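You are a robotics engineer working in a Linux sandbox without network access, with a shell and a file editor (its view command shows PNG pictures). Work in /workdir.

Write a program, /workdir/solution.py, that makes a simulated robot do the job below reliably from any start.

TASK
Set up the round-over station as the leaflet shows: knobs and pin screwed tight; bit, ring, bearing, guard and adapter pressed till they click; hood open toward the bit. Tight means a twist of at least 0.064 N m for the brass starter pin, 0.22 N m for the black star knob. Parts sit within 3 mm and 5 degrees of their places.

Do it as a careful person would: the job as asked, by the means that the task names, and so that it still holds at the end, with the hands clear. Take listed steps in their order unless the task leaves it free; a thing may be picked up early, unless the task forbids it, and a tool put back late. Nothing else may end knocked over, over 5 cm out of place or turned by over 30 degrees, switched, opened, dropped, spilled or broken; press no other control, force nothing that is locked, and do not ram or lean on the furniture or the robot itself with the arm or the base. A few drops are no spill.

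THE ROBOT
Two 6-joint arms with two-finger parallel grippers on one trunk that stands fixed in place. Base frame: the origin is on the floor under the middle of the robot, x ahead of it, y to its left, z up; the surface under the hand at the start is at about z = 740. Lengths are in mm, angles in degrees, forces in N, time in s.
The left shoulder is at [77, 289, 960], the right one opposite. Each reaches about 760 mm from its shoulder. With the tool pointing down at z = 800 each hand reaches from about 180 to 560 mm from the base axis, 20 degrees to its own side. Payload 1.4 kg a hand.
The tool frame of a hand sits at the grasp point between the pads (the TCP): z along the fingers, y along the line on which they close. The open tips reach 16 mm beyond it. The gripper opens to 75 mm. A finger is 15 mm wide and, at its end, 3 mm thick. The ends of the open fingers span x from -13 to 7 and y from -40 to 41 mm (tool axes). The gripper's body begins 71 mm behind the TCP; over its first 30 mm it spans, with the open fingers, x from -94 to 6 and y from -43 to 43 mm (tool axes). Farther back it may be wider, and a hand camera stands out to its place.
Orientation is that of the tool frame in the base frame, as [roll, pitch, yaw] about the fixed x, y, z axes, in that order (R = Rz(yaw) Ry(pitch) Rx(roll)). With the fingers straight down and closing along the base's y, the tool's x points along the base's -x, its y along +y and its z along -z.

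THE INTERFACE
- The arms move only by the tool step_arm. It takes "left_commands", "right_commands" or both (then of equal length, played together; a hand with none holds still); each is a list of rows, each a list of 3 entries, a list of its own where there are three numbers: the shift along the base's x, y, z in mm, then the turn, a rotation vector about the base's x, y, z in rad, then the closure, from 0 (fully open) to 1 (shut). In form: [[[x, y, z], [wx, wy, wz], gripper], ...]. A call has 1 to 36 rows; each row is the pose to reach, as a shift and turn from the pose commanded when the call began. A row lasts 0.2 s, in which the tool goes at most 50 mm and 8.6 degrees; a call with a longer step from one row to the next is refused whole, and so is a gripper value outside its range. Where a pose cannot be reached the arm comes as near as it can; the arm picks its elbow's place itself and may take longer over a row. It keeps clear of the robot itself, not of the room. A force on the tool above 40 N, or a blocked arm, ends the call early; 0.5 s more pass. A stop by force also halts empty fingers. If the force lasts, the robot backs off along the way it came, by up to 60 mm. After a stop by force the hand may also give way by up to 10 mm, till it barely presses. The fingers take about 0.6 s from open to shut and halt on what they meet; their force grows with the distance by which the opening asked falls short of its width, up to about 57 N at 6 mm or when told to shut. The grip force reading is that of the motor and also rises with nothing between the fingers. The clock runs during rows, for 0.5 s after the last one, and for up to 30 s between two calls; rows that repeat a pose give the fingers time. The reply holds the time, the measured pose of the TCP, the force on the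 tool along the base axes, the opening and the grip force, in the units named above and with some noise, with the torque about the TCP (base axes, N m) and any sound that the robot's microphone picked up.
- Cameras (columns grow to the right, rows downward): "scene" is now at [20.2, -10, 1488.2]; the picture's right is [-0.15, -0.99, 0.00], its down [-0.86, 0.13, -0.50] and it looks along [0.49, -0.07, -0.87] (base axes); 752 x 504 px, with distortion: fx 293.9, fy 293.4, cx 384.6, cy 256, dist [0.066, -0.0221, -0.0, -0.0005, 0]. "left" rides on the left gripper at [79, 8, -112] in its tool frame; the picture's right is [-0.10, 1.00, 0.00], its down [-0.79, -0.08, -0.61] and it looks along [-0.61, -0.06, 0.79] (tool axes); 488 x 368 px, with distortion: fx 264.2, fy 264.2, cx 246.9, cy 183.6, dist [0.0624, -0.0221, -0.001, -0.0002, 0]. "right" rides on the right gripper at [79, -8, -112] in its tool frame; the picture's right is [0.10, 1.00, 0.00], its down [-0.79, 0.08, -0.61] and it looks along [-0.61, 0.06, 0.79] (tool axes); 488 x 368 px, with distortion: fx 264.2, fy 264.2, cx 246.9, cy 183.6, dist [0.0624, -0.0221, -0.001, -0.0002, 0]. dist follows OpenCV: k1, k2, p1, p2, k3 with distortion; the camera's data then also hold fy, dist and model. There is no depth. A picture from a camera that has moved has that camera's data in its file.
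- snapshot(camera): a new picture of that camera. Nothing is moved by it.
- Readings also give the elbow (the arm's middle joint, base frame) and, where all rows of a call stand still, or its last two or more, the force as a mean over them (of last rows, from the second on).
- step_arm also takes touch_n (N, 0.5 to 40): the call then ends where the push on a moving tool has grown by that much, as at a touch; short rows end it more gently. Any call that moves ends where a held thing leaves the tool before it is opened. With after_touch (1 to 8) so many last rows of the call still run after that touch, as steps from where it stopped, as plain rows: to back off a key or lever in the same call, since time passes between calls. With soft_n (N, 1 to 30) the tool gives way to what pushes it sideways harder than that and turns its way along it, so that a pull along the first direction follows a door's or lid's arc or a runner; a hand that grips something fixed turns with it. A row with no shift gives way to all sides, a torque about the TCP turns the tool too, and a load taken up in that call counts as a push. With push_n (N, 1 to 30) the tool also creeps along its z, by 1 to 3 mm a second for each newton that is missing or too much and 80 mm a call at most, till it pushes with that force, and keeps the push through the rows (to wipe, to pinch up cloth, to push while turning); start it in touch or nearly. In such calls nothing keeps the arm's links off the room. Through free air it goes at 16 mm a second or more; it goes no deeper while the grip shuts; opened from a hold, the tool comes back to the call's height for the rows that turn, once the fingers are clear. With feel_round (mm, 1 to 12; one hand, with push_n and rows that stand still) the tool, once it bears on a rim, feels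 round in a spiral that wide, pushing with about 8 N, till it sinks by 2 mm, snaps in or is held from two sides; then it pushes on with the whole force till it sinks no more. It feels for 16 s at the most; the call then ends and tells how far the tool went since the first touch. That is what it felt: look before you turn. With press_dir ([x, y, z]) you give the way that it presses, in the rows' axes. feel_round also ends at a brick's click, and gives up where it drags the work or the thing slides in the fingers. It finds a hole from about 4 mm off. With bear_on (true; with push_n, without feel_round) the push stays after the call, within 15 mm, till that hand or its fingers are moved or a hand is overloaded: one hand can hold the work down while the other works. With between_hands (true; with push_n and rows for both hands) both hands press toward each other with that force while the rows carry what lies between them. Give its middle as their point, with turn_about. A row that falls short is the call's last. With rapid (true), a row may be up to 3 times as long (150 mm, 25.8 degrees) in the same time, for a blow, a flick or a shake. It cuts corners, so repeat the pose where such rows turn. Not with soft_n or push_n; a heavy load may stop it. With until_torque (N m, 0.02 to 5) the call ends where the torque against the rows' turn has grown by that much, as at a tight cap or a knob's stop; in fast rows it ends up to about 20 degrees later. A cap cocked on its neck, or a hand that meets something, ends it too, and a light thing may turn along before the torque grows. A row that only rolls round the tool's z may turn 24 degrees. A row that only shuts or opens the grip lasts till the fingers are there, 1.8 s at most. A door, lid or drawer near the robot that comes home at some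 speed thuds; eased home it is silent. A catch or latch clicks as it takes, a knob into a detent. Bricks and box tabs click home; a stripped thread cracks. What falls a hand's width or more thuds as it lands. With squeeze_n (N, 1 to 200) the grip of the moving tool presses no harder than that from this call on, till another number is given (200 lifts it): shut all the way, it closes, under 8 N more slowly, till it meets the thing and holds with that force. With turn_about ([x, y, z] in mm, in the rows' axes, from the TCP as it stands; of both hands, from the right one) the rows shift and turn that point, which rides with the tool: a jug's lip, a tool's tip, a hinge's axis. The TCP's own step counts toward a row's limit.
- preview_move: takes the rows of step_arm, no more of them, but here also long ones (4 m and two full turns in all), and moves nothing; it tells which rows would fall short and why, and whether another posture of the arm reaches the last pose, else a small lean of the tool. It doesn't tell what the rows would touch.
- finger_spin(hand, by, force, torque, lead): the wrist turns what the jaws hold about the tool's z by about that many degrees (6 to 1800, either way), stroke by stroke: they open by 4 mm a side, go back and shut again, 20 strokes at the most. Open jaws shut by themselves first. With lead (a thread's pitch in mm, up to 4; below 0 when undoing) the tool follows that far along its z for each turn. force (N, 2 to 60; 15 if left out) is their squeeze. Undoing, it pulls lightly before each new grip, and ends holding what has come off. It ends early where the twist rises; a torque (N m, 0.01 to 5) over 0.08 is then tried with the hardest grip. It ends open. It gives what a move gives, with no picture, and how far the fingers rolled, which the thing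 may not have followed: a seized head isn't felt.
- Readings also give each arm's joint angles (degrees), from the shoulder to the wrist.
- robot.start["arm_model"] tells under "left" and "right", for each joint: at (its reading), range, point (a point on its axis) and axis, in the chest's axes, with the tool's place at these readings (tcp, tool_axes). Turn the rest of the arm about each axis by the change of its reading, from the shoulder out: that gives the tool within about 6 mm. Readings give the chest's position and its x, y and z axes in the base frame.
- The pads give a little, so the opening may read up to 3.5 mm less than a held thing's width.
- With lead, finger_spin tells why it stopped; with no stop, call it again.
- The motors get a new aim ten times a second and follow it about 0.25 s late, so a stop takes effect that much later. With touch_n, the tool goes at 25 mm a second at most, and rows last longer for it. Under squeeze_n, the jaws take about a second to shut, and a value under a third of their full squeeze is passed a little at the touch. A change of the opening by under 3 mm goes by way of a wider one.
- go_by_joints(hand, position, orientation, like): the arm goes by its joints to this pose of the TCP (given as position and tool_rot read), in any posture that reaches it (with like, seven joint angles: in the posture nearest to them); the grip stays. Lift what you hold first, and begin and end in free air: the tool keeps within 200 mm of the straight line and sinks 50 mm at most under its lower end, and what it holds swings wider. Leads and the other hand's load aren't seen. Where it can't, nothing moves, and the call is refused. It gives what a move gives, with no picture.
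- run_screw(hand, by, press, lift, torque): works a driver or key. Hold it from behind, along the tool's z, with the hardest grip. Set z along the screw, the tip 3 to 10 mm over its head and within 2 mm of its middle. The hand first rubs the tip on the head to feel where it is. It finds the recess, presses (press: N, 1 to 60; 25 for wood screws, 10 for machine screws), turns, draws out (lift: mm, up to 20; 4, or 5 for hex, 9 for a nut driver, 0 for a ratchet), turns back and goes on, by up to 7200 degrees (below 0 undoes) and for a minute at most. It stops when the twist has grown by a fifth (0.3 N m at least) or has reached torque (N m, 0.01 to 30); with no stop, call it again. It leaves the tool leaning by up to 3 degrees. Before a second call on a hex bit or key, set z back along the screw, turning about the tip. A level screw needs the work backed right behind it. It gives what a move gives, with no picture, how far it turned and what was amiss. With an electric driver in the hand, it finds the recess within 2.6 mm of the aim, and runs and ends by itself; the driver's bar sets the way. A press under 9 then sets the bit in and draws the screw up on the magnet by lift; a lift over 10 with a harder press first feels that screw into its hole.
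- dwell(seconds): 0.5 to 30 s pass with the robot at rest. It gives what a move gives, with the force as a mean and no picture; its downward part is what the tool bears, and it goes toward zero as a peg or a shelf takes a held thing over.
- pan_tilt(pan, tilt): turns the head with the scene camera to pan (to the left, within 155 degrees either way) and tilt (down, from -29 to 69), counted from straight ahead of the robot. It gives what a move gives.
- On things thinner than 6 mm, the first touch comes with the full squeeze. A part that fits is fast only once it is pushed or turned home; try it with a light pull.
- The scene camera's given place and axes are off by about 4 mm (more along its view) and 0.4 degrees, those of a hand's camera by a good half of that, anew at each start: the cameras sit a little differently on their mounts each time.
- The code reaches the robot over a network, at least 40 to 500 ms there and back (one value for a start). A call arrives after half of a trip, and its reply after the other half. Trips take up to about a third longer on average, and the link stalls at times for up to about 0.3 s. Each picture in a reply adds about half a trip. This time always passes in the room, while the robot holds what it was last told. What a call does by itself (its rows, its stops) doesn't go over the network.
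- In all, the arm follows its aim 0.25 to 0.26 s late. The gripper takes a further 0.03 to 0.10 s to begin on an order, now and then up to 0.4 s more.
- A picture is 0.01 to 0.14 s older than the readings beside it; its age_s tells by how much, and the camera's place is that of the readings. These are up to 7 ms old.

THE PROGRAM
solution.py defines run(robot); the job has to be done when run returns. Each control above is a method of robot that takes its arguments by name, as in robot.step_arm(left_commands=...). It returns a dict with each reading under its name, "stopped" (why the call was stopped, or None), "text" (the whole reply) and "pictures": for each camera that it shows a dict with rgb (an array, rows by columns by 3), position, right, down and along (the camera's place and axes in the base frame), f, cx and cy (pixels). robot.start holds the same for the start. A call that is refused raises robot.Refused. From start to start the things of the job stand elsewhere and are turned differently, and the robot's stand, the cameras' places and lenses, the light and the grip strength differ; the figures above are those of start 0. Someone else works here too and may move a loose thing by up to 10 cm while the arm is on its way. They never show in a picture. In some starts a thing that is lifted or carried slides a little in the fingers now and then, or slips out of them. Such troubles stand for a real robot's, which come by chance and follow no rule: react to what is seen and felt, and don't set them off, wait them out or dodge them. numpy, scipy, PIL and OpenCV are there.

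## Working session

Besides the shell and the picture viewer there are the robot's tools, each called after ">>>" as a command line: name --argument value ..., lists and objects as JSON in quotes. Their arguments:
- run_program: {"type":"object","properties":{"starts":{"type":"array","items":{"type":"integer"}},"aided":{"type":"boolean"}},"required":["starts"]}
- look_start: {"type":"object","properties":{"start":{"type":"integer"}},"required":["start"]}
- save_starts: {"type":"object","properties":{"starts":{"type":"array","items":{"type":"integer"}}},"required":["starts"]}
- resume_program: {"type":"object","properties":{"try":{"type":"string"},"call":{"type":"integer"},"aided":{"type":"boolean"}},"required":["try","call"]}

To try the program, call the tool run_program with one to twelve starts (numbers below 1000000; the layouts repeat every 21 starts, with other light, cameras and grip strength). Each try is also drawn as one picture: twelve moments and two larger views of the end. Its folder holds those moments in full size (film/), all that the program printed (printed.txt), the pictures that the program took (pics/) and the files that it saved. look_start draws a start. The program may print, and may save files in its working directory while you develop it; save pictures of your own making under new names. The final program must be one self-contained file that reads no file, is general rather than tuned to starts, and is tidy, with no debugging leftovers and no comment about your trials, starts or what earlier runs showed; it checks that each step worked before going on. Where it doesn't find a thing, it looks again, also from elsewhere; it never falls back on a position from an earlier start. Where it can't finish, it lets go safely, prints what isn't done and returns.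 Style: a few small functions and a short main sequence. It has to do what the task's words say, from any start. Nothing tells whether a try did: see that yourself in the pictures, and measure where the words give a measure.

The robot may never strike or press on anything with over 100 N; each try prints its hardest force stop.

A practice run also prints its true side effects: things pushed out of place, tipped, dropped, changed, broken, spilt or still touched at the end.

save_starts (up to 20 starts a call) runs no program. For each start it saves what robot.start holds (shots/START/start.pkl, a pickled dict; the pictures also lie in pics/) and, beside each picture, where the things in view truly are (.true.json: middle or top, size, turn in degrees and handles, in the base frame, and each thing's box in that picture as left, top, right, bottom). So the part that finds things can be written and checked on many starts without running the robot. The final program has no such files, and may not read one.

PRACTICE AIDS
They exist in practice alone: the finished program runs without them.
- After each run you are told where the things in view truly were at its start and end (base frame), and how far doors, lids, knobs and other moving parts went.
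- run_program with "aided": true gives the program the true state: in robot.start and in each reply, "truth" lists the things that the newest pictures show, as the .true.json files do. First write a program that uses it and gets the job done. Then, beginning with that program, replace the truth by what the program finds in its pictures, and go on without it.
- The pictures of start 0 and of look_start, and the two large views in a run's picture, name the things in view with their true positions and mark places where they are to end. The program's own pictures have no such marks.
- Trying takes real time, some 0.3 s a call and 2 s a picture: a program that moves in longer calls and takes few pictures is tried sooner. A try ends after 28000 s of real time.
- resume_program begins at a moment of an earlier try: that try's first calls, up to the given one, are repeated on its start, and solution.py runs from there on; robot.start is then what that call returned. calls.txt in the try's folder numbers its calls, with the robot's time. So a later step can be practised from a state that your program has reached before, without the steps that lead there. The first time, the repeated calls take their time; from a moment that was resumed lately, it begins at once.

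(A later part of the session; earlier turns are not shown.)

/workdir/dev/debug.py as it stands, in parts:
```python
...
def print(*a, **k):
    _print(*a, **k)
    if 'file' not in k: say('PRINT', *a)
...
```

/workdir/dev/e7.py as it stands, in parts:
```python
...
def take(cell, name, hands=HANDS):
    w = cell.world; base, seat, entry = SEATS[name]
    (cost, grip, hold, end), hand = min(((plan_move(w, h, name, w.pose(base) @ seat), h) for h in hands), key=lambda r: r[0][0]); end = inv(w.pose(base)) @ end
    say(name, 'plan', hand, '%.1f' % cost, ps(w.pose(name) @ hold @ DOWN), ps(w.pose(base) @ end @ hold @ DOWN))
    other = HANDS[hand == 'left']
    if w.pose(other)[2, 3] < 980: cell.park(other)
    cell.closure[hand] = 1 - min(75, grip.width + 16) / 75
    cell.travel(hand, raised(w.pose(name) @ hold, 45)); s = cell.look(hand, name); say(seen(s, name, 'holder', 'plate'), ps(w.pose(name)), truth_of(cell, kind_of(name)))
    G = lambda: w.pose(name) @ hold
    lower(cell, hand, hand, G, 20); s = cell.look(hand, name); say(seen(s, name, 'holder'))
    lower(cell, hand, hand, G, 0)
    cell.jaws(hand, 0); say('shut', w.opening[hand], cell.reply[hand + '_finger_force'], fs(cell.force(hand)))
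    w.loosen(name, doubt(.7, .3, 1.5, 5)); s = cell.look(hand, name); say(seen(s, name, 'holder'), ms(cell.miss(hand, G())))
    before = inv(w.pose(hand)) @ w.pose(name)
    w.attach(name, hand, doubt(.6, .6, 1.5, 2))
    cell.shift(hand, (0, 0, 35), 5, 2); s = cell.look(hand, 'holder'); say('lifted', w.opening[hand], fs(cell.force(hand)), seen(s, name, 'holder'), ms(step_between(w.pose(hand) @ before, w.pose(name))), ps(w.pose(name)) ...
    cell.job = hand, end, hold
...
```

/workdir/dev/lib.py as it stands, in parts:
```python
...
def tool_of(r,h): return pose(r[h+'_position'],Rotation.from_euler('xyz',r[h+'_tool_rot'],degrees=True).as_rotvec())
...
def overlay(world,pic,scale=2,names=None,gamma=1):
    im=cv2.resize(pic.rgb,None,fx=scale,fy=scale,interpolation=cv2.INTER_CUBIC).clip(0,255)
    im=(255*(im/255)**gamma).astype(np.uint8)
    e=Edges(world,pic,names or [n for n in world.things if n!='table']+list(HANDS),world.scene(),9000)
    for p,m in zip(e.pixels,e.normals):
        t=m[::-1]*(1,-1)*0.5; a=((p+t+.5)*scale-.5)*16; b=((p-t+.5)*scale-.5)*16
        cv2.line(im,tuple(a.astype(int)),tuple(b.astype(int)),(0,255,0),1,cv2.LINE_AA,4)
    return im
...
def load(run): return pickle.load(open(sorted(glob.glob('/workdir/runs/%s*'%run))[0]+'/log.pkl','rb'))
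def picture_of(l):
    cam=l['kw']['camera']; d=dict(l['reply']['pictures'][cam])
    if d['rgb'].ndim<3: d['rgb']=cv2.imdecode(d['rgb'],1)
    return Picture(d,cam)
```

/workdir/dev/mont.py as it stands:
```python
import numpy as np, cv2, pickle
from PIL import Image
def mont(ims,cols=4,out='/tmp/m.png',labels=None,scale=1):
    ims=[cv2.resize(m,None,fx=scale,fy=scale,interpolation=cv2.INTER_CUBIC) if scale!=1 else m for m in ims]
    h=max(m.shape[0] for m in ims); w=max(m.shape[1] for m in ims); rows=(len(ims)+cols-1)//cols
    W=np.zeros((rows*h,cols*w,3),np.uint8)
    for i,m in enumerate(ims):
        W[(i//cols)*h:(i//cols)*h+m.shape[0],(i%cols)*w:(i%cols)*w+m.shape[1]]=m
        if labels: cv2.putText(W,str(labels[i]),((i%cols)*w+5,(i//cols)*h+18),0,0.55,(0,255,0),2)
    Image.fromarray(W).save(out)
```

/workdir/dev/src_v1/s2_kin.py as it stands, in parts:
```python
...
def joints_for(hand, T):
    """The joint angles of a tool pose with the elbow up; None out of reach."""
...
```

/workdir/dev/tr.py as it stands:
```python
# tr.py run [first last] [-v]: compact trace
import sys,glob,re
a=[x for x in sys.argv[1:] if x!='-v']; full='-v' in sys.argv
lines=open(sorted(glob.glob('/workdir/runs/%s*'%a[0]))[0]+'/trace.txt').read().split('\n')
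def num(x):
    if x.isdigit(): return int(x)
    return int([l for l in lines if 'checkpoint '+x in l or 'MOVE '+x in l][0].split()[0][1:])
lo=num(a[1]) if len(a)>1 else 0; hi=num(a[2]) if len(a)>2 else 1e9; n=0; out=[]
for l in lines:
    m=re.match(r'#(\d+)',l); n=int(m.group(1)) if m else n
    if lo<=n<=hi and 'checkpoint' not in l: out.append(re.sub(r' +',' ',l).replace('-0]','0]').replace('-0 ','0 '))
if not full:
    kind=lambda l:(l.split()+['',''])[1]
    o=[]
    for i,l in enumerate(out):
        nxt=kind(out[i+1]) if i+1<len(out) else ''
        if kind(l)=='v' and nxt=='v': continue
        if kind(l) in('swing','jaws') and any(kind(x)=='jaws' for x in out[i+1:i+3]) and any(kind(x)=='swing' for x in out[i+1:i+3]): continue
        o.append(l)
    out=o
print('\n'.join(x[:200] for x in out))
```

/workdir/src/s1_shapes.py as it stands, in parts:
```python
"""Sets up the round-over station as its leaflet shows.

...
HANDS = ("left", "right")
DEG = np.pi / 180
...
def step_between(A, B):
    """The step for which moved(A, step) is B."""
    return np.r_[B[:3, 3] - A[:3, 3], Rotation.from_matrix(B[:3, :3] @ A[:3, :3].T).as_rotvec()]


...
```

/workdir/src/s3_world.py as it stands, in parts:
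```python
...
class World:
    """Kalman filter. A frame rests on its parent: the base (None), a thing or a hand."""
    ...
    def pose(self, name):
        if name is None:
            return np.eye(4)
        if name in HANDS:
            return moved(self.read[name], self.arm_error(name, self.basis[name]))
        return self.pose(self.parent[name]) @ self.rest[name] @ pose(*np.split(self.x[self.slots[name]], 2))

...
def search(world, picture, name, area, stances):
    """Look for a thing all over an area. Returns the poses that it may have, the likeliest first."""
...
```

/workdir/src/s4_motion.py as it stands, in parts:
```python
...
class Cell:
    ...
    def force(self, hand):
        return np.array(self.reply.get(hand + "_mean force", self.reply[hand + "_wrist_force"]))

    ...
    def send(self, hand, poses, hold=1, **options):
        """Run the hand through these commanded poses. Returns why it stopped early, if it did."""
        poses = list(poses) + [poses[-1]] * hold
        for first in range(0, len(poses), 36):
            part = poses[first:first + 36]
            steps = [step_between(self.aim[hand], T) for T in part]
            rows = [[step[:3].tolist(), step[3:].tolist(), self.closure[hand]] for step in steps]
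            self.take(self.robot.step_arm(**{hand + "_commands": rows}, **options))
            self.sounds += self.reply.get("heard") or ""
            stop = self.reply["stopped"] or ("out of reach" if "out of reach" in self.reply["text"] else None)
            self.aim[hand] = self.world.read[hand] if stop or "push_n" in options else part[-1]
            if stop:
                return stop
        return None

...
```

```bash
cd /workdir/dev; t(){ echo "--- $1"; python3 tr.py 018_start$1 | grep -v 'FAILED\|^$' | tail -$2 | cut -c1-150; }; t 0 9; t 3 9; t 4 5; t 8 14; t 16 6; t 12 18; echo; python3 tr.py 018_start2 hood | head -16 | cut -c1-150
```

```text
--- 0
#514 jaws 30.4 [1 0 6]
#516 look plate 0.92 hood 0.80 (355.6 -231.2 777.3 y11.2 t0.3) <360 -234 804 y11 t0>
#516 insert
#518 look plate 1.00 hood 0.80 (488.2 -26.5 825.1 y3.6 t10.9) <498 -29 852 y3 t10>
#519 look plate 0.97 hood 0.79 (487.8 -26.5 825.3 y3.6 t11.3) <498 -29 852 y3 t11>
#520 look plate 0.94 hood 0.78 (487.7 -26.5 825.3 y3.7 t11.4) <498 -29 852 y3 t11>
#522 v [16.3 3.8 17.0|0.9 -2.1 -0.4] [5 -1 7]
#523 look plate 0.92 hood 0.00 (517.5 -25.2 797.0 y-0.6 t2.6) <507 -28 830 y4 t43>
#523 PRINT the hood is not where it should be
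--- 3
#574 look plate 0.91 hood 0.76 (487.9 -32.1 827.7 y0.2 t5.3) <496 -34 855 y0 t4>
#575 look plate 0.91 hood 0.80 (487.8 -32.1 827.7 y0.2 t5.4) <496 -34 855 y0 t4>
#577 look plate 0.89 hood 0.79 (488.3 -32.1 828.1 y0.3 t5.4) <496 -34 855 y0 t4>
#578 look plate 0.89 hood 0.78 (488.3 -32.0 828.1 y0.3 t5.5) <496 -34 855 y0 t4>
#580 look plate 0.86 hood 0.78 (488.5 -31.8 828.3 y0.2 t5.4) <496 -34 855 y0 t4>
#581 look plate 0.83 hood 0.78 (488.4 -31.8 828.3 y0.3 t5.5) <496 -34 855 y0 t4>
#585 v [5.7 1.1 15.5|0.3 -1.1 -0.2] [5 2 -2]
#586 look plate 0.66 hood 0.00 (504.0 -27.4 793.9 y-0.2 t1.2) <503 -29 822 y0 t15>
#586 PRINT the hood is not where it should be
--- 4
#218 jaws 18.0 [-4 1 1]
#220 look plate nan fence 0.56 (513.5 -361.8 759.9 y93.9 t8.3) <517 -368 781 y90 t1>
#220 insert
#221 ! stopped stopped in row 12 (right hand): the held thing left the tool; the comm
#221 PRINT the right hand stopped on its way: stopped in row 12 (right hand): the held thing left the tool; the commanded pose is now the measured one
--- 8
#81 jaws 17.7 [-2 -2 0]
#83 look plate 1.00 bearing 0.90 (303.7 155.3 799.7 y2.1 t1.3) <310 157 802 y2 t0>
#83 insert
#85 look plate 0.88 bearing 0.75 (434.8 -31.1 828.2 y-46.8 t0.6) <437 -33 833 y-47 t1>
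#87 v [0.2 0.4 17.4|0.3 -0.3 0.3] [0 0 1]
#88 look plate 0.83 bearing 0.79 (437.6 -30.8 804.2 y-47.5 t0.3) <440 -33 809 y-47 t1>
#97 v [1.2 1.1 -0.5|0.2 -0.3 -0.1] [0 0 9]
#98 look plate 0.80 bearing 0.88 (437.2 -28.5 786.3 y-47.7 t0.5) <440 -30 791 y-47 t1>
#98 press
#102 v [1.1 0.2 -2.7|0.2 -0.4 -0.1] [-2 -2 24]
#103 ! heard pop
#105 v [-0.8 -0.8 -8.1|-0.1 -0.0 -0.1] [-4 -3 29]
#105 PRINT no click was heard
#106 ! heard pop
--- 16
#370 swing (550.2 18.7 843.3 y20.5 t40.8) [-1 4 0] <0.13 -0.15 -0.36>
#370 let_go
#371 jaws 42.3 [-1 2 0]
#371 leave
#373 look plate 1.00 left knob 0.00 (552.6 20.6 785.5 y-143.7 t0.1) <558 20 814 y-26 t0> <390 176 786 y-22 t0>
#373 PRINT the left knob is not where it should be
--- 12
#724 v [1.0 0.2 18.5|0.1 -0.6 -0.1] [-3 3 -1]
#725 look plate 0.78 right featherboard 0.66 (505.2 -73.4 848.1 y-0.1 t0.6) <614 339 786 y-3 t0> <500 -74 849 y1 t1>
#730 v [2.0 0.9 5.1|0.5 -0.3 0.0] [0 -1 8]
#731 look plate 0.70 right featherboard 0.66 (509.1 -73.3 836.4 y-0.2 t0.5) <614 339 786 y-3 t0> <505 -73 837 y1 t1>
#739 v [0.3 0.3 -2.3|0.2 -0.6 -0.6] [-4 3 17]
#739 let_go
#741 jaws 32.9 [-1 0 5]
#741 leave
#743 look plate 0.90 right featherboard 0.83 (509.2 -73.3 830.0 y0.4 t0.2) <614 339 786 y-3 t0> <505 -73 830 y1 t0>
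#743 MOVE left featherboard left 3.4 (612.7 338.5 816.1 y-3.1 t24.9) > fence (502.7 110.7 860.3 y0.1 t24.9)
#745 look plate 1.00 left featherboard 0.87 (618.2 338.7 786.8 y-3.0 t0.3) <614 339 786 y-3 t0> <505 -73 830 y1 t0>
#746 v [-1.8 0.8 21.2|-0.2 0.9 0.2] [2 0 0]
#747 look plate 1.00 left featherboard 0.84 (618.1 338.8 786.8 y-3.0 t0.3) <614 339 786 y-3 t0> <505 -73 830 y1 t0>
#751 v [1.7 0.2 0.1|0.2 -0.7 -0.0] [-2 -1 0]
#752 jaws 23.1 [-3 0 0]
#754 look plate 1.00 left featherboard 0.00 (617.4 338.9 820.1 y-3.0 t0.4) <616 340 786 y-3 t0> <505 -73 830 y1 t0>
#754 PRINT the left featherboard is not where it should be
#755 ! stopped stopped in row 1 (left hand): the held thing left the tool; the comman

#474 look plate 0.78 right knob 0.81 (562.5 -174.7 785.8 y171.1 t0.7) <558 20 814 y-59 t0> <558 -180 814 y-91 t0>
#474 examine
#476 look plate 0.97
#476 search hood (364.3 -213.4 740.0 y-159.2 t0.0) <359 -217 767 y20 t0> 101/0.87/0.68/y-159 99/0.81/0.67/y-71 96/0.80/0.67/y-71
#476 MOVE hood right 5.0 (362.7 -207.3 795.1 y-75.2 t30.0) > fence (549.5 -81.6 835.2 y84.3 t30.0)
#478 look plate 0.84 hood 0.79 (363.8 -213.6 740.2 y-159.2 t0.0) <359 -217 767 y20 t0>
#480 v [0.0 0.8 22.1|0.2 0.1 -0.4] [0 0 1]
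#481 look plate 0.93 hood 0.72 (363.8 -213.5 740.1 y-159.4 t0.0) <359 -217 767 y20 t0>
#483 v [-0.4 -0.4 0.7|-0.2 -0.2 -0.3] [0 0 1]
#484 jaws 30.4 [-1 0 3]
#486 look plate 0.88 hood 0.81 (364.9 -213.4 775.0 y-158.7 t0.9) <360 -216 802 y21 t0>
#486 insert
#489 look plate 0.74 hood 0.73 (546.6 -76.9 826.0 y-0.9 t1.4) <544 -86 856 y179 t1>
#490 look plate 0.71 hood 0.76 (546.6 -77.1 826.1 y-0.9 t1.4) <544 -86 856 y179 t1>
#491 look plate 0.65 hood 0.78 (546.6 -77.2 826.2 y-0.9 t1.4) <544 -86 856 y179 t1>
#493 look plate 0.70 hood 0.73 (547.1 -76.9 826.9 y-0.8 t1.5) <544 -85 856 y179 t1>
```

```bash
cd /workdir/dev; grep -h 'heard' ../runs/018_start8/trace.txt | tr -s ' ' | tr '\n' ';'; echo; for s in 0 2 3 4 5 7 12 16; do echo -n "$s: "; grep -h 'heard' ../runs/018_start$s/trace.txt | tr -s ' ' | sed 's/! heard//' | tr '\n' ';'; echo; done; python3 tr.py 018_start8 88 106 -v | cut -c1-70 | paste - -; python3 tr.py 018_start16 360 371 -v; python3 tr.py 018_start5 | grep -B7 -A4 PRINT | cut -c1-150; python3 - <<'E'
from lib import *
L=load('018_start13'); r=L[0]['reply']
for h in HANDS: print(r[h+'_position'],r[h+'_tool_rot'],r[h+'_joint angles'],joints_for(h,tool_of(r,h)))
E
```

```text
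#36 ! heard snap;#66 ! heard snap;#103 ! heard pop;#105 PRINT no click was heard;#106 ! heard pop;#107 FAILED <run_path>.Trouble: no click was heard;
0: #32  snap;#63  snap;#89  snap;
2: #39  snap;#77  snap;#105  snap;
3: #30  snap;#60  snap;#89  snap;#91  pop;
4: #30  snap;#80  snap;#104  snap;
5: #29  snap;#70  snap;#95  snap;#594  snap;#722  snap;
7: #31  snap;#64  snap;#89  snap;#540  snap;#657  snap;
12: #28  snap;#61  snap;#99  snap;#687  snap;
16: #43  snap;#76  snap;#103  snap;
#88 look plate 0.83 bearing 0.79 (437.6 -30.8 804.2 y-47.5 t0.3) <440 	#89 v [2.2 -0.9 11.4|0.0 -0.1 -0.3] [-2 -1 0]
#90 v [-0.3 -0.9 10.7|-0.0 0.1 -0.2] [1 1 0]	#91 v [-0.2 -0.8 10.8|-0.0 0.1 -0.2] [-1 0 -1]
#92 v [0.4 -0.2 11.0|0.0 -0.0 -0.2] [0 -1 0]	#93 v [0.9 0.3 8.4|0.0 -0.0 -0.1] [0 0 1]
#94 v [1.3 0.8 5.9|0.2 -0.2 -0.1] [0 0 1]	#95 v [1.0 1.6 2.5|0.1 -0.2 0.0] [0 0 1]
#96 v [0.9 1.7 0.5|0.2 -0.2 0.0] [1 0 3]	#97 v [1.2 1.1 -0.5|0.2 -0.3 -0.1] [0 0 9]
#98 look plate 0.80 bearing 0.88 (437.2 -28.5 786.3 y-47.7 t0.5) <440 	#98 press
#99 v [0.7 1.3 -0.6|0.3 -0.5 0.0] [-3 -2 10]	#100 v [0.7 0.9 -1.1|0.3 -0.5 -0.1] [-3 -2 14]
#101 v [0.8 0.8 -1.9|0.2 -0.4 -0.1] [-2 -1 18]	#102 v [1.1 0.2 -2.7|0.2 -0.4 -0.1] [-2 -2 24]
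#103 ! heard pop	#103 v [0.9 -0.2 -3.6|0.2 -0.4 -0.2] [-3 -2 28]
#104 v [-0.7 -1.0 -6.2|-0.1 -0.1 -0.1] [-4 -3 29]	#105 v [-0.8 -0.8 -8.1|-0.1 -0.0 -0.1] [-4 -3 29]
#105 PRINT no click was heard	#106 ! heard pop
#360 swing (553.2 28.2 842.7 y-77.0 t39.8) [-7 0 2] <0.35 -0.41 0.33>
#363 jaws 32.5 [-1 1 2]
#364 ! stopped stopped in row 2 (left hand): the torque grew by the amount asked; the
#364 swing (551.6 20.4 842.8 y28.3 t40.0) [-3 3 -2] <-0.01 -0.38 -0.42>
#365 swing (550.5 19.4 842.7 y28.6 t41.2) [5 -4 4] <0.34 0.39 0.20>
#366 swing (550.7 19.8 842.8 y27.4 t41.9) [3 -3 3] <0.02 0.05 0.18>
#367 swing (551.2 20.3 842.9 y25.8 t41.7) [3 -3 3] <0.03 0.01 0.31>
#368 swing (551.5 20.5 842.9 y23.4 t42.2) [3 -3 3] <0.16 -0.08 0.37>
#369 swing (551.5 20.6 842.8 y21.0 t41.9) [2 -2 1] <0.41 0.06 0.56>
#370 swing (550.2 18.7 843.3 y20.5 t40.8) [-1 4 0] <0.13 -0.15 -0.36>
#370 let_go
#371 jaws 42.3 [-1 2 0]
#371 leave
#644 look plate 0.88 right featherboard 0.71 (452.1 -127.2 829.3 y-0.9 t0.2) <529 282 786 y9 t0> <454 -122 830 y0 t0>
#644 let_go
#646 jaws 26.8 [-1 1 0]
#646 leave
#648 look plate 0.82 right featherboard 0.80 (452.1 -127.8 829.6 y-1.1 t0.6) <529 282 786 y9 t0> <454 -122 830 y0 t0>
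#648 MOVE left featherboard left 2.3 (533.9 279.4 816.7 y-82.0 t10.3) > fence (455.2 59.8 859.7 y-91.1 t10.0)
#650 look plate 0.83 left featherboard 0.00 (534.5 276.0 787.0 y8.2 t0.6) <529 282 786 y9 t0> <454 -122 830 y0 t0>
#650 PRINT the left featherboard is not where it should be
#650 locate
#652 search holder (441.3 220.4 740.0 y7.8 t0.0) 244/0.90/0.58/y7 242/0.89/0.58/y7 241/0.89/0.58/y7
#652 MOVE left featherboard left 2.3 (533.6 278.1 815.8 y-82.1 t9.9) > fence (455.0 59.9 859.7 y-91.1 t10.0)
#654 look plate 0.85 left featherboard 0.63 (534.2 274.1 786.0 y10.3 t0.2) <529 282 786 y9 t0> <454 -122 830 y0 t0>
[275.4, 442.8, 976.7] [179.6, -0.6, -179.4] [-28.6, 5.6, 0.0, 99.6, 75.1, 90.6, -28.0] [-0.5  0.1  1.7  1.3  1.6 -0.5]
[279.3, -182.9, 1031.1] [179.5, 0.1, -179.4] [23.8, 4.2, 0.0, 88.5, 86.9, 89.6, 23.2] None
```

```bash
cd /workdir/dev; python3 tr.py 018_start4 fence | cut -c1-150; python3 - <<'E'
from lib import *
ims=[]
for run,n in (('018_start2',476),('018_start4',220),('018_start12',754)):
    l={l['n']:l for l in load(run)}[n]; pic=picture_of(l); w=World(); vars(w).update(l['world'])
    ims.append(overlay(w,pic,1.4,gamma=.7)[::-1,::-1][:,80:600].copy())
mont(ims,3)
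L=load('018_start4'); l=L[220]; print(len(l['kw']['right_commands']),np.array([r[0] for r in l['kw']['right_commands']])[::2].tolist()[:0],np.array([r[0] for r in l['kw']['right_commands']])[[0,3,6,9,11,13,-1]].round().tolist(),l['reply']['right_opening'])
E
```

```text
#208 look plate 0.86 pin 0.80 (387.5 -101.2 780.2 y-39.7 t0.3) <390 -95 791 y-35 t0>
#208 MOVE fence right 1.3 (512.2 -410.3 785.8 y-0.5 t10.0) > table (312.5 -367.4 785.9 y-15.5 t10.0)
#212 look plate nan fence 0.95 (520.0 -359.6 740.0 y89.7 t0.0) <522 -370 769 y90 t0>
#213 v [-1.0 -2.3 23.7|-0.4 -0.1 0.3] [-2 1 0]
#214 look plate nan fence 0.94 (520.4 -359.5 739.9 y89.7 t0.0) <522 -370 769 y90 t0>
#217 v [0.8 -0.8 -0.7|0.2 -0.0 -0.0] [-1 0 1]
#218 jaws 18.0 [-4 1 1]
#220 look plate nan fence 0.56 (513.5 -361.8 759.9 y93.9 t8.3) <517 -368 781 y90 t1>
#220 insert
#221 ! stopped stopped in row 12 (right hand): the held thing left the tool; the comm
#221 PRINT the right hand stopped on its way: stopped in row 12 (right hand): the held thing left the tool; the commanded pose is now the measured one
#223 FAILED <run_path>.Trouble: the right hand stopped on its way: stopped in row 12 (right hand): the held thing left the tool; the commanded pose is

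21 [] [[-7.0, 1.0, 4.0], [-34.0, 5.0, 14.0], [-77.0, 12.0, 23.0], [-128.0, 23.0, 23.0], [-159.0, 31.0, 20.0], [-182.0, 37.0, 15.0], [-207.0, 43.0, 9.0]] 0.0
```

View /tmp/m.png

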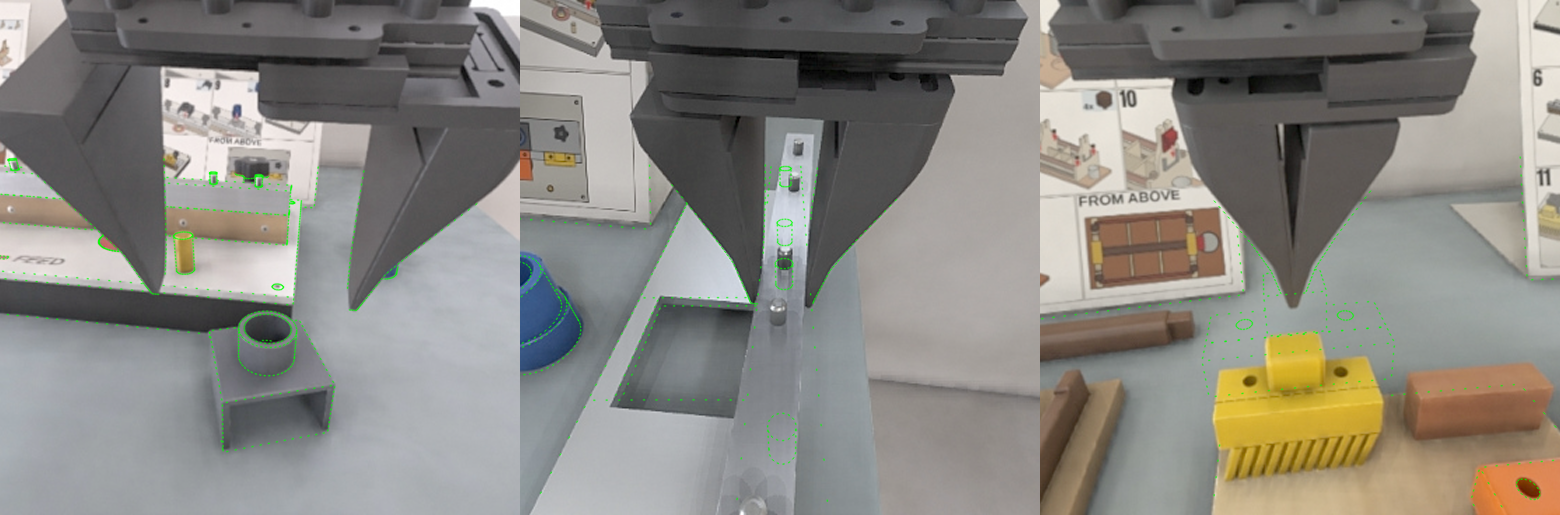

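```bash
cd /workdir/dev; python3 - <<'E'
from lib import *
def show(run,h,a,b,word):
    print(run)
    for l in load(run)[a-1:b]:
        r=l['reply']; tr=[(t['centre'],t['tilt']) for t in r.get('truth') or [] if word in t['name']]
        if l['call']=='step_arm': print(' ',l['n'],r['time'],r[h+'_position'],r[h+'_opening'],r[h+'_finger_force'],r.get(h+'_mean force'),repr(r.get('heard')),len(l['kw'][h+'_commands']))
        else: print(' ',l['n'],l['call'],repr(r['text'][:60]),tr[:1])
show('018_start4','right',217,221,'fence'); show('018_start12','left',752,755,'feather'); show('017_start12','left',11,14,'round-over'); show('018_start3','left',87,94,'bearing')
L=load('018_start8'); print([x for x in L[102]['reply']['text'].split('\n') if 'pop' in x]); print(open('../runs/018_start8/calls.txt').read().split('\n')[95:100])
E
```

```text
018_start4
  217 604.5 [520.5, -402.6, 783.1] 34.1 0.0 [-1.47, 0.27, 0.56] None 3
  218 606.2 [520.9, -402.5, 782.9] 18.0 53.8 [-3.97, 0.95, 0.97] None 3
  219 609.2 [518.7, -401.8, 813.0] 17.4 54.5 [0.65, -0.18, -5.72] None 11
  220 snapshot 'taken' [([517.0, -368.0, 781.0], 1)]
  221 613.9 [392.9, -378.3, 842.4] 0.0 38.7 None None 21
018_start12
  752 1749.9 [617.2, 338.1, 818.5] 23.1 53.2 [-3.1, -0.33, -0.16] None 3
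  753 1752.9 [616.7, 338.1, 852.2] 0.1 40.9 [0.1, -0.17, -0.56] None 11
  754 snapshot 'taken' [([616.0, 340.0, 786.0], 0)]
  755 1754.6 [616.5, 338.5, 854.4] 0.1 41.0 None None 28
017_start12
  11 38.8 [421.2, 358.5, 787.4] 30.4 53.2 [0.34, 0.32, 2.41] None 3
  12 41.7 [420.6, 358.6, 823.3] 30.4 52.7 [0.15, -0.11, -1.83] None 11
  13 snapshot 'taken' [([423.0, 356.0, 804.0], 0)]
  14 45.1 [437.8, 339.3, 884.1] 0.0 36.5 None None 36
018_start3
  87 179.5 [433.4, -34.2, 806.0] 17.1 54.9 [-2.35, 1.87, 0.37] None 4
  88 180.9 [433.2, -34.1, 804.4] 17.1 55.2 [-0.03, -0.09, 4.99] None 4
  89 182.3 [433.0, -33.9, 803.6] 17.1 54.8 [1.49, -1.19, 9.84] 'snap' 4
  90 183.7 [433.6, -34.0, 804.9] 17.1 54.8 [-1.49, 1.21, 1.33] None 4
  91 185.0 [433.1, -34.4, 804.8] 27.4 0.0 [0.0, 0.17, 0.77] 'pop' 3
  92 187.4 [432.5, -33.0, 838.7] 27.4 0.1 [0.21, -0.36, -0.78] None 9
  93 snapshot 'taken' [([440.0, -30.0, 792.0], 0)]
  94 195.0 [419.1, 285.6, 837.9] 30.4 0.0 [-0.14, 0.2, 0.6] None 25
['heard: pop']
['96 200.7 s step_arm', '97 202.1 s step_arm', '98 202.2 s snapshot', '99 203.8 s step_arm', '100 205.2 s step_arm']
```

```bash
cd /workdir/dev; cat > scr.py <<'E'
import sys,glob,re
for f in sorted(glob.glob('/workdir/runs/%s*/trace.txt'%sys.argv[1])):
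    L=open(f).read().split('\n'); o=[]
    for i,l in enumerate(L):
        if l.endswith('  screw'):
            mv=[x for x in L[:i] if 'MOVE' in x][-1]; j=i+1; sw=[]; stops=0; n=0
            while j<len(L) and 'let_go' not in L[j] and 'leave' not in L[j]:
                if 'swing' in L[j]: sw.append(L[j])
                if 'stopped' in L[j]: stops+=1; k=len(sw)
                if 'jaws' in L[j]: n+=1
                j+=1
            ys=[float(re.search(r' y(-?[\d.]+)',s).group(1)) for s in sw]; tz=[s.split()[-1][:-1] for s in sw]
            o.append('%s p%s n%d st%d end y%s tz%s'%(mv.split()[2][:1],re.findall(r't([\d]+)',mv)[-1],n,stops,' '.join('%d'%y for y in ys[k:][-7:]) if stops else '',' '.join(tz[k:][-7:]).replace('0.','.') if stops else ''))
    print(f.split('/')[3][4:],*o,sep='\n   ')
E
python3 scr.py 018 | head -60
```

```text
start0
   p p15 n17 st1 end y-36 -38 -40 -43 -45 -47 -47 tz.12 .14 .15 .15 .16 .19 -.16
   l p15 n17 st1 end y-8 -11 -13 -15 -17 -20 -19 tz.21 .26 .30 .36 .41 .45 -.16
   r p35 n17 st2 end y-30 -32 -35 -37 -40 -42 -42 tz.27 .30 .31 .38 .38 .45 -.31
start12
   p p15 n17 st1 end y-17 -20 -22 -24 -26 -29 -28 tz.09 .14 .14 .15 .18 .30 -.14
   l p25 n17 st1 end y-10 -13 -15 -17 -19 -22 -22 tz.20 .25 .32 .35 .38 .43 -.20
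   r p50 n48 st1 end y-13 -16 -18 -21 -23 -25 -25 tz.20 .29 .31 .29 .39 .47 -.38
start13
start16
   p p35 n17 st1 end y52 50 47 45 42 40 41 tz.11 .13 .15 .13 .12 .33 -.16
   l p39 n22 st2 end y28 28 27 25 23 21 20 tz-.42 .20 .18 .31 .37 .56 -.36
start2
   p p40 n17 st1 end y-5 -5 -7 -10 -12 -11 tz-.13 .13 .16 .12 .31 -.10
   l p45 n21 st1 end y-8 -10 -13 -15 -18 -20 -20 tz.28 .34 .40 .36 .41 .50 -.33
   r p40 n18 st1 end y52 50 48 45 43 41 41 tz.26 .21 .32 .39 .37 .44 -.33
start3
   p p10 n17 st1 end y-37 -39 -42 -44 -47 -48 -46 tz.14 .12 .14 .14 .12 .35 -.13
   l p15 n17 st1 end y-9 -11 -14 -16 -18 -21 -21 tz.23 .30 .32 .32 .39 .44 -.18
   r p44 n17 st9 end y-8 -10 -12 -15 -17 -20 -19 tz.23 .26 .32 .27 .30 .52 -.19
start4
   p p15 n17 st1 end y-16 -18 -20 -23 -25 -28 -27 tz.12 .12 .14 .15 .14 .19 -.11
start5
   p p15 n17 st1 end y-13 -15 -18 -20 -23 -25 -24 tz.13 .17 .13 .15 .13 .27 -.14
   l p15 n17 st2 end y-5 -7 -9 -11 -14 -16 -16 tz.24 .30 .32 .40 .42 .45 -.19
   r p30 n17 st1 end y8 5 3 1 -1 -4 -3 tz.25 .31 .31 .35 .42 .49 -.31
start7
   p p25 n17 st1 end y49 47 44 42 39 37 38 tz.12 .13 .13 .17 .14 .27 -.13
   l p29 n22 st2 end y15 15 15 15 tz-.38 .21 .45 -.33
   r p25 n17 st1 end y16 13 11 8 6 4 4 tz.28 .27 .30 .38 .41 .43 -.35
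start8
```

```bash
cd /workdir/dev; cat > slid.py <<'E'
from lib import *
for d in sorted(glob.glob('/workdir/runs/%s*/log.pkl'%sys.argv[1])):
    L=pickle.load(open(d,'rb')); o=[]; last={}; ff=[]
    for l in L:
        r=l['reply']
        for h in HANDS:
            if r.get(h+'_finger_force',0)>45 : ff.append(r[h+'_finger_force'])
        if 'shares' not in l: continue
        w=World(); vars(w).update(l['world'])
        for n in w.things:
            if w.parent[n] in HANDS:
                T=inv(w.pose(w.parent[n]))@w.pose(n); key=(n,w.rest[n].tobytes()); T0=last.get(key,w.rest[n]); last[key]=T
                s=step_between(T0,T)
                if norm(s[:3])>2.5 or norm(s[3:])>3*DEG: o.append('#%d %s %s'%(l['n'],n.split()[-1][:4],(s/[1,1,1,DEG,DEG,DEG]).round().astype(int).tolist()))
    print(d.split('/')[3],'grip %d'%np.median(ff or [0]),'; '.join(o).replace(', ',' '))
E
python3 slid.py 01[378]
```

```text
013_start1 grip 58 
013_start19 grip 55 
013_start2 grip 59 
017_start1 grip 58 #213 fenc [0 0 5 0 -1 0]
017_start12 grip 52 
017_start19 grip 55 
017_start2 grip 59 
018_start0 grip 57 #518 hood [9 0 -3 -1 11 -1]
018_start12 grip 53 #641 hood [3 0 -2 0 6 0]; #711 feat [1 0 2 2 -4 1]
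018_start13 grip 0 
018_start16 grip 51 
018_start2 grip 58 #222 fenc [-1 -1 5 1 -3 0]; #500 hood [2 1 -2 -2 4 0]; #542 hood [2 -1 -2 1 4 0]
018_start3 grip 54 #573 hood [4 0 -1 0 5 0]
018_start4 grip 54 #220 fenc [6 -3 9 2 7 -5]
018_start5 grip 58 
018_start7 grip 51 #218 fenc [-3 0 -1 0 0 0]
018_start8 grip 59 #83 bear [-3 -1 -1 0 0 0]
```

```bash
cd /workdir; wc -l src/*.py dev/*.py; cat src/s1_shapes.py
```

```text
   254 src/s1_shapes.py
    72 src/s2_kin.py
   450 src/s3_world.py
   168 src/s4_motion.py
   128 src/s5_plan.py
   268 src/s6_job.py
    52 dev/ba1.py
    52 dev/ba2.py
    48 dev/base.py
    11 dev/build.py
    18 dev/cam.py
    14 dev/col.py
   137 dev/core.py
    76 dev/debug.py
    61 dev/e5.py
    78 dev/e6.py
    68 dev/e6h.py
    90 dev/e7.py
    29 dev/e8.py
    38 dev/exp2.py
    29 dev/exp3.py
     7 dev/exp4.py
    34 dev/fing.py
    50 dev/fing2.py
    72 dev/geo.py
    31 dev/kin.py
    16 dev/lag.py
    35 dev/lay.py
    23 dev/lib.py
    10 dev/mont.py
    16 dev/ov.py
    14 dev/scr.py
    16 dev/show.py
    15 dev/slid.py
    28 dev/survey.py
    22 dev/t1.py
    17 dev/t2.py
    21 dev/tr.py
  2568 total
"""Sets up the round-over station as its leaflet shows.

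Every thing has a small solid model. Its edges are fitted to each picture, and one
Kalman filter joins these fits to the places of the things, the seat of a part in the
fingers and the errors of the arms and cameras. Lengths are in mm, angles in rad.
"""
from collections import namedtuple
from functools import lru_cache
from itertools import product

import cv2
import numpy as np
from numpy.linalg import inv, norm
from scipy.spatial import ConvexHull
from scipy.spatial.transform import Rotation

TABLE = 740.0
HANDS = ("left", "right")
DEG = np.pi / 180


class Trouble(Exception):
    """A step did not work."""


# ---------------------------------------------------------------- poses

def pose(shift=(0, 0, 0), turn=(0, 0, 0)):
    T = np.eye(4)
    T[:3, :3], T[:3, 3] = Rotation.from_rotvec(turn).as_matrix(), shift
    return T


def at(x=0.0, y=0.0, z=0.0, yaw=0.0):
    return pose((x, y, z), (0, 0, yaw))


def moved(T, step):
    """T shifted and turned about its own origin, along the base axes."""
    out = pose(T[:3, 3] + step[:3], step[3:])
    out[:3, :3] = out[:3, :3] @ T[:3, :3]
    return out


def step_between(A, B):
    """The step for which moved(A, step) is B."""
    return np.r_[B[:3, 3] - A[:3, 3], Rotation.from_matrix(B[:3, :3] @ A[:3, :3].T).as_rotvec()]


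def carry(T, points):
    return points @ T[:3, :3].T + T[:3, 3]


def adjoint(T):
    R = T[:3, :3]
    return np.block([[R, np.cross(T[:3, 3], R.T).T], [np.zeros((3, 3)), R]])


def yaw_of(T):
    return np.arctan2(T[1, 0], T[0, 0])


def tilt_of(T):
    return np.arccos(np.clip(T[2, 2], -1, 1))


def unit(v):
    return v / (norm(v, axis=-1, keepdims=True) + 1e-12)


# ---------------------------------------------------------------- solids

def line(a, b, gap=3.0):
    """Samples (place and direction) of a straight edge."""
    a, b = np.array(a, float), np.array(b, float)
    length = norm(b - a)
    n = int(max(1, min(length / gap, 8 + length / 10)))
    return np.c_[a + np.outer((np.arange(n) + .5) / n, b - a), np.tile(unit(b - a), (n, 1))]


def loop(outline, z):
    corners = np.c_[outline, np.full(len(outline), z)]
    return np.vstack([line(a, b) for a, b in zip(corners, np.roll(corners, -1, 0))])


def circle(x, y, r, z):
    a = np.linspace(0, 2 * np.pi, int(10 + 2 * r), endpoint=False)
    return np.c_[x + r * np.cos(a), y + r * np.sin(a), z + 0 * a, -np.sin(a), np.cos(a), 0 * a]


class Solid:
    """A convex piece with its colour, its edges and upright bores (x, y, radius)."""

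    def __init__(self, corners, colour, edges=(), bores=(), barrel=None):
        self.corners = np.array(corners, float)
        self.colour, self.bores, self.barrel = colour, bores, barrel
        self.edges = np.vstack([*edges, np.zeros((0, 6))])
        self.planes = np.unique(ConvexHull(self.corners).equations.round(5), axis=0)
        self.middle = (self.corners.max(0) + self.corners.min(0)) / 2
        self.radius = norm(self.corners - self.middle, axis=1).max()

    def edges_from(self, eye):
        """The edges, with the two sides of a cylinder as that eye sees them."""
        if not self.barrel:
            return self.edges
        x, y, r, low, high = self.barrel
        toward = np.arctan2(eye[1] - y, eye[0] - x)
        aside = np.arccos(min(1, r / np.hypot(eye[0] - x, eye[1] - y)))
        feet = [(x + r * np.cos(a), y + r * np.sin(a)) for a in (toward - aside, toward + aside)]
        return np.vstack([self.edges] + [line((*p, low), (*p, high), 2) for p in feet])


def slab(outline, low, high):
    return [(*p, z) for p in outline for z in (low, high)]


def rectangle(x0, x1, y0, y1):
    return [(x0, y0), (x1, y0), (x1, y1), (x0, y1)]


def box(x0, x1, y0, y1, low, high, colour, bores=(), marks=()):
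    outline = rectangle(x0, x1, y0, y1)
    edges = [loop(outline, low), loop(outline, high), *marks]
    edges += [line((*p, low), (*p, high)) for p in outline] + [circle(*b, high) for b in bores]
    return Solid(slab(outline, low, high), colour, edges, bores)


def rod(r, low, high, colour, bore=0, marks=(), x=0, y=0):
    rims = [circle(x, y, radius, z) for radius in (r, bore) if radius for z in (low, high)]
    return Solid(np.vstack(rims)[:, :3], colour, [*rims, *marks],
                 [(x, y, bore)] if bore else [], (x, y, r, low, high))


def disc(r):
    return circle(0, 0, r, 0)[:, :2]


METAL = (np.nan,) * 3
WHITE, BLACK, DARK, GREY = (175, 182, 185), (25, 26, 29), (48, 50, 53), (58, 65, 72)
WOOD, BOARD, BRASS, SLATE = (165, 145, 110), (115, 88, 58), (120, 92, 34), (105, 115, 120)
YELLOW, ORANGE, RED, BLUE = (158, 128, 32), (175, 82, 30), (152, 51, 46), (31, 58, 112)


def plate_shape():
    """From the middle of the recess, at the top; x points away from the robot."""
    arrow = [(0, 110.3), (-6.9, 96.1), (-2.2, 96.1), (-2.2, 76.8), (2.2, 76.8), (2.2, 96.1), (6.9, 96.1)]
    marks = [circle(x, y, 4, 0) for x in (-62.5, 133.5) for y in (-137.8, 137.8)]
    marks += [loop(np.add(arrow, (-54.5, 0)), 0), circle(0, 0, 28, -6.4)]
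    foot = rectangle(-74.3, 144.8, -149.5, 149.5)
    return [box(-74.6, 145.1, -149.8, 149.8, -6.4, 0, WHITE, [(0, 0, 28), (-50, -64.9, 3.1)], marks),
            Solid(slab(foot, -39.8, -6.4), BLACK, [loop(foot, -39.8)], [(0, 0, 28)]),
            Solid(slab(disc(28), -30, -6.4), BLACK, [circle(0, 0, 21.7, -6.4)], [(0, 0, 21.7)]),
            rod(12.2, -30, -11.4, METAL, 5.6),
            rod(3, 0, 15.5, METAL, x=68, y=100), rod(3, 0, 15.5, METAL, x=68, y=-100)]


def bit_shape():
    solids = [rod(5.8, 0, 25.4, METAL), rod(2.9, 40.3, 49.4, METAL)]
    angles = np.array([-85, -65, -45, -25, -5, 15, 35, 55, 78]) * DEG
    radii = np.array([10.9, 11.9, 12.1, 13.8, 15.9, 16.2, 16.2, 16.2, 16.2])
    for side in (1, -1):
        rim = side * np.c_[radii * np.cos(angles), radii * np.sin(angles)]
        edges = [line((*p, z), (*q, z)) for k, z in ((1, 25.4), (1, 33.8), (.6, 40.3))
                 for p, q in zip(k * rim[:-1], k * rim[1:])]
        rim = np.vstack([rim, -rim[:1]])
        solids += [Solid(slab(rim, 25.4, 33.8), YELLOW, edges), Solid(slab(.6 * rim, 33.8, 40.3), YELLOW)]
    return solids


def knob_shape():
    a = np.linspace(0, 2 * np.pi, 40, endpoint=False)
    star = np.c_[np.cos(a), np.sin(a)] * (14.75 + 2.55 * np.cos(5 * a))[:, None]
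    edges = [loop(star, 42), loop(star, 55.5), circle(0, 0, 3.5, 55.5)]
    lobes = [Solid(slab(np.roll(star, 3 - 8 * i, 0)[:7], 42, 55.5), DARK) for i in range(5)]
    return [rod(8.7, 0, 42, DARK), Solid(slab(disc(12.2), 42, 55.5), DARK, edges), *lobes]


def fence_shape():
    """From the middle between its two holes, at the underside."""
    bridge = [line((x, -29.7, z), (x, 29.7, z)) for x in (16.6, 26.4) for z in (0, 5.7)]
    solids = [box(-58.4, -40.5, -140, 140, 28.4, 49.9, METAL),
              Solid(slab(rectangle(16.6, 26.4, -29.7, 29.7), 0, 5.7), METAL, bridge)]
    for s in (-1, 1):
        solids += [box(-58.4, -40.5, s * 22.2, s * 140, 0, 28.4, BOARD),
                   box(-40.5, 26.4, s * 29.7, s * 140, 0, 5.7, METAL, [(0, s * 100, 3.3)])]
        solids += [rod(2.95, 49.9, 58.9, METAL, x=-49.4, y=s * y) for y in (14, 72, 112)]
    return solids


def hood_shape():
    """Open toward -x."""
    outer, inner = rectangle(-28, 28.3, -29.2, 29.2), rectangle(-28, 25.3, -26.2, 26.2)
    foot = outer + inner[::-1]
    edges = [loop(outer, 35.1), loop(foot, 0), line((*inner[0], 32.1), (*inner[3], 32.1))]
    edges += [line((*p, 0), (*p, 35.1)) for p in outer] + [line((*p, 0), (*p, 32.1)) for p in inner[::3]]
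    walls = rectangle(-28, 28.3, -29.2, -26.2), rectangle(-28, 28.3, 26.2, 29.2), rectangle(25.3, 28.3, -29.2, 29.2)
    return [Solid(slab(outer, 32.1, 35.1), GREY, edges), rod(15.8, 35.1, 54, GREY, 12.8),
            *[Solid(slab(wall, 0, 32.1), GREY) for wall in walls]]


def feather_shape():
    """From the middle between its two holes, at the underside of the bar; so is the guard."""
    return [box(-9.2, 8, -33.7, 33.7, 0, 9.7, YELLOW, [(0, -20, 3.1), (0, 20, 3.1)]),
            box(-18.4, -9.2, -33.7, 33.7, -7.2, 9.7, YELLOW), box(-8.5, 7.7, -11.1, 11.1, 9.7, 27.2, YELLOW),
            Solid(slab(rectangle(-18.4, -9.2, -31.7, 31.7), -28, -7.2), YELLOW)]


def guard_shape():
    return [box(-9.1, 8, -25, 25, 0, 17.7, ORANGE, [(0, -14, 3.1), (0, 14, 3.1)]),
            box(-51.2, -9.1, -25.4, 25.4, 0, 3.7, ORANGE), box(-53.8, -51.2, -25.4, 25.4, -19.4, 3.7, ORANGE)]


def leaflet_shape():
    corners = np.array([(0, -210, 0), (0, 210, 0), (149, 210, 258), (149, -210, 258)], float)
    edges = [line(a, b) for a, b in zip(corners, np.roll(corners, -1, 0))]
    return [Solid([*corners, *(corners + (3, 0, 0))], WHITE, edges)]


def finger_shape(side):
    """One finger in the tool frame, with the gripper shut."""
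    sections = [[(front, side * outer, z), (back, side * inner, z), (front, side * inner, z),
                 (back, side * (.3 * inner + .7 * outer), z)]
                for z, front, back, inner, outer in ((16, 5.1, -4, 0, 2.95), (8, 6.25, -12.5, 0, 3.55),
                                                     (-9, 5, -25.6, .3, 7.3), (-26, 6.4, -42.8, 1.8, 12.5),
                                                     (-44, 6.2, -56, 2, 20.4), (-72, 8, -85, 2, 27))]
    solids = []
    for i, (a, b) in enumerate(zip(sections, sections[1:])):
        edges = [line(a[k], b[k], 1.5) for k in (0, 1) if i < 4] + ([line(a[2], a[0], .9)] if i == 0 else [])
        solids.append(Solid(a + b, (55, 55, 60), edges))
    return solids


SHAPES = {
    "table": [Solid(slab(rectangle(100, 950, -620, 900), -20, 0), SLATE)],
    "plate": plate_shape(), "leaflet": leaflet_shape(), "holder": [box(-120, 120, -80, 80, 0, 18, WOOD)],
    "bit": bit_shape(), "ring": [rod(27.7, 0, 6.4, RED, 17.9)], "pin": [rod(6.8, 0, 29, BRASS)],
    "bearing": [rod(9.5, 0, 7.4, METAL, marks=[circle(0, 0, 8.1, 7.4), circle(0, 0, 5, 7.4)])],
    "knob": knob_shape(), "featherboard": feather_shape(), "guard": guard_shape(),
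    "fence": fence_shape(), "hood": hood_shape(),
    "adapter": [rod(19.6, 0, 20.3, BLUE), rod(17.2, 20.3, 44.9, BLUE, 13.3)],
    "palm": [Solid(slab(rectangle(-94, 10, -68, 68), -101, -55), DARK)],
}
FINGERS = {side: finger_shape(side) for side in (-1, 1)}
ON_HOLDER = {
    "bit": at(-95, 48, 4), "pin": at(-95, 0, 18), "bearing": at(-95, -48, 23.2), "ring": at(23, 40, 26),
    "left knob": at(-41, 40, 18, -.31), "right knob": at(-41, -40, 18, -.31), "guard": at(47.2, -40.2, 38),
    "left featherboard": at(99.3, 41, 46), "right featherboard": at(99.3, -41, 46),
}


def kind_of(name):
    return name.split()[-1]
```

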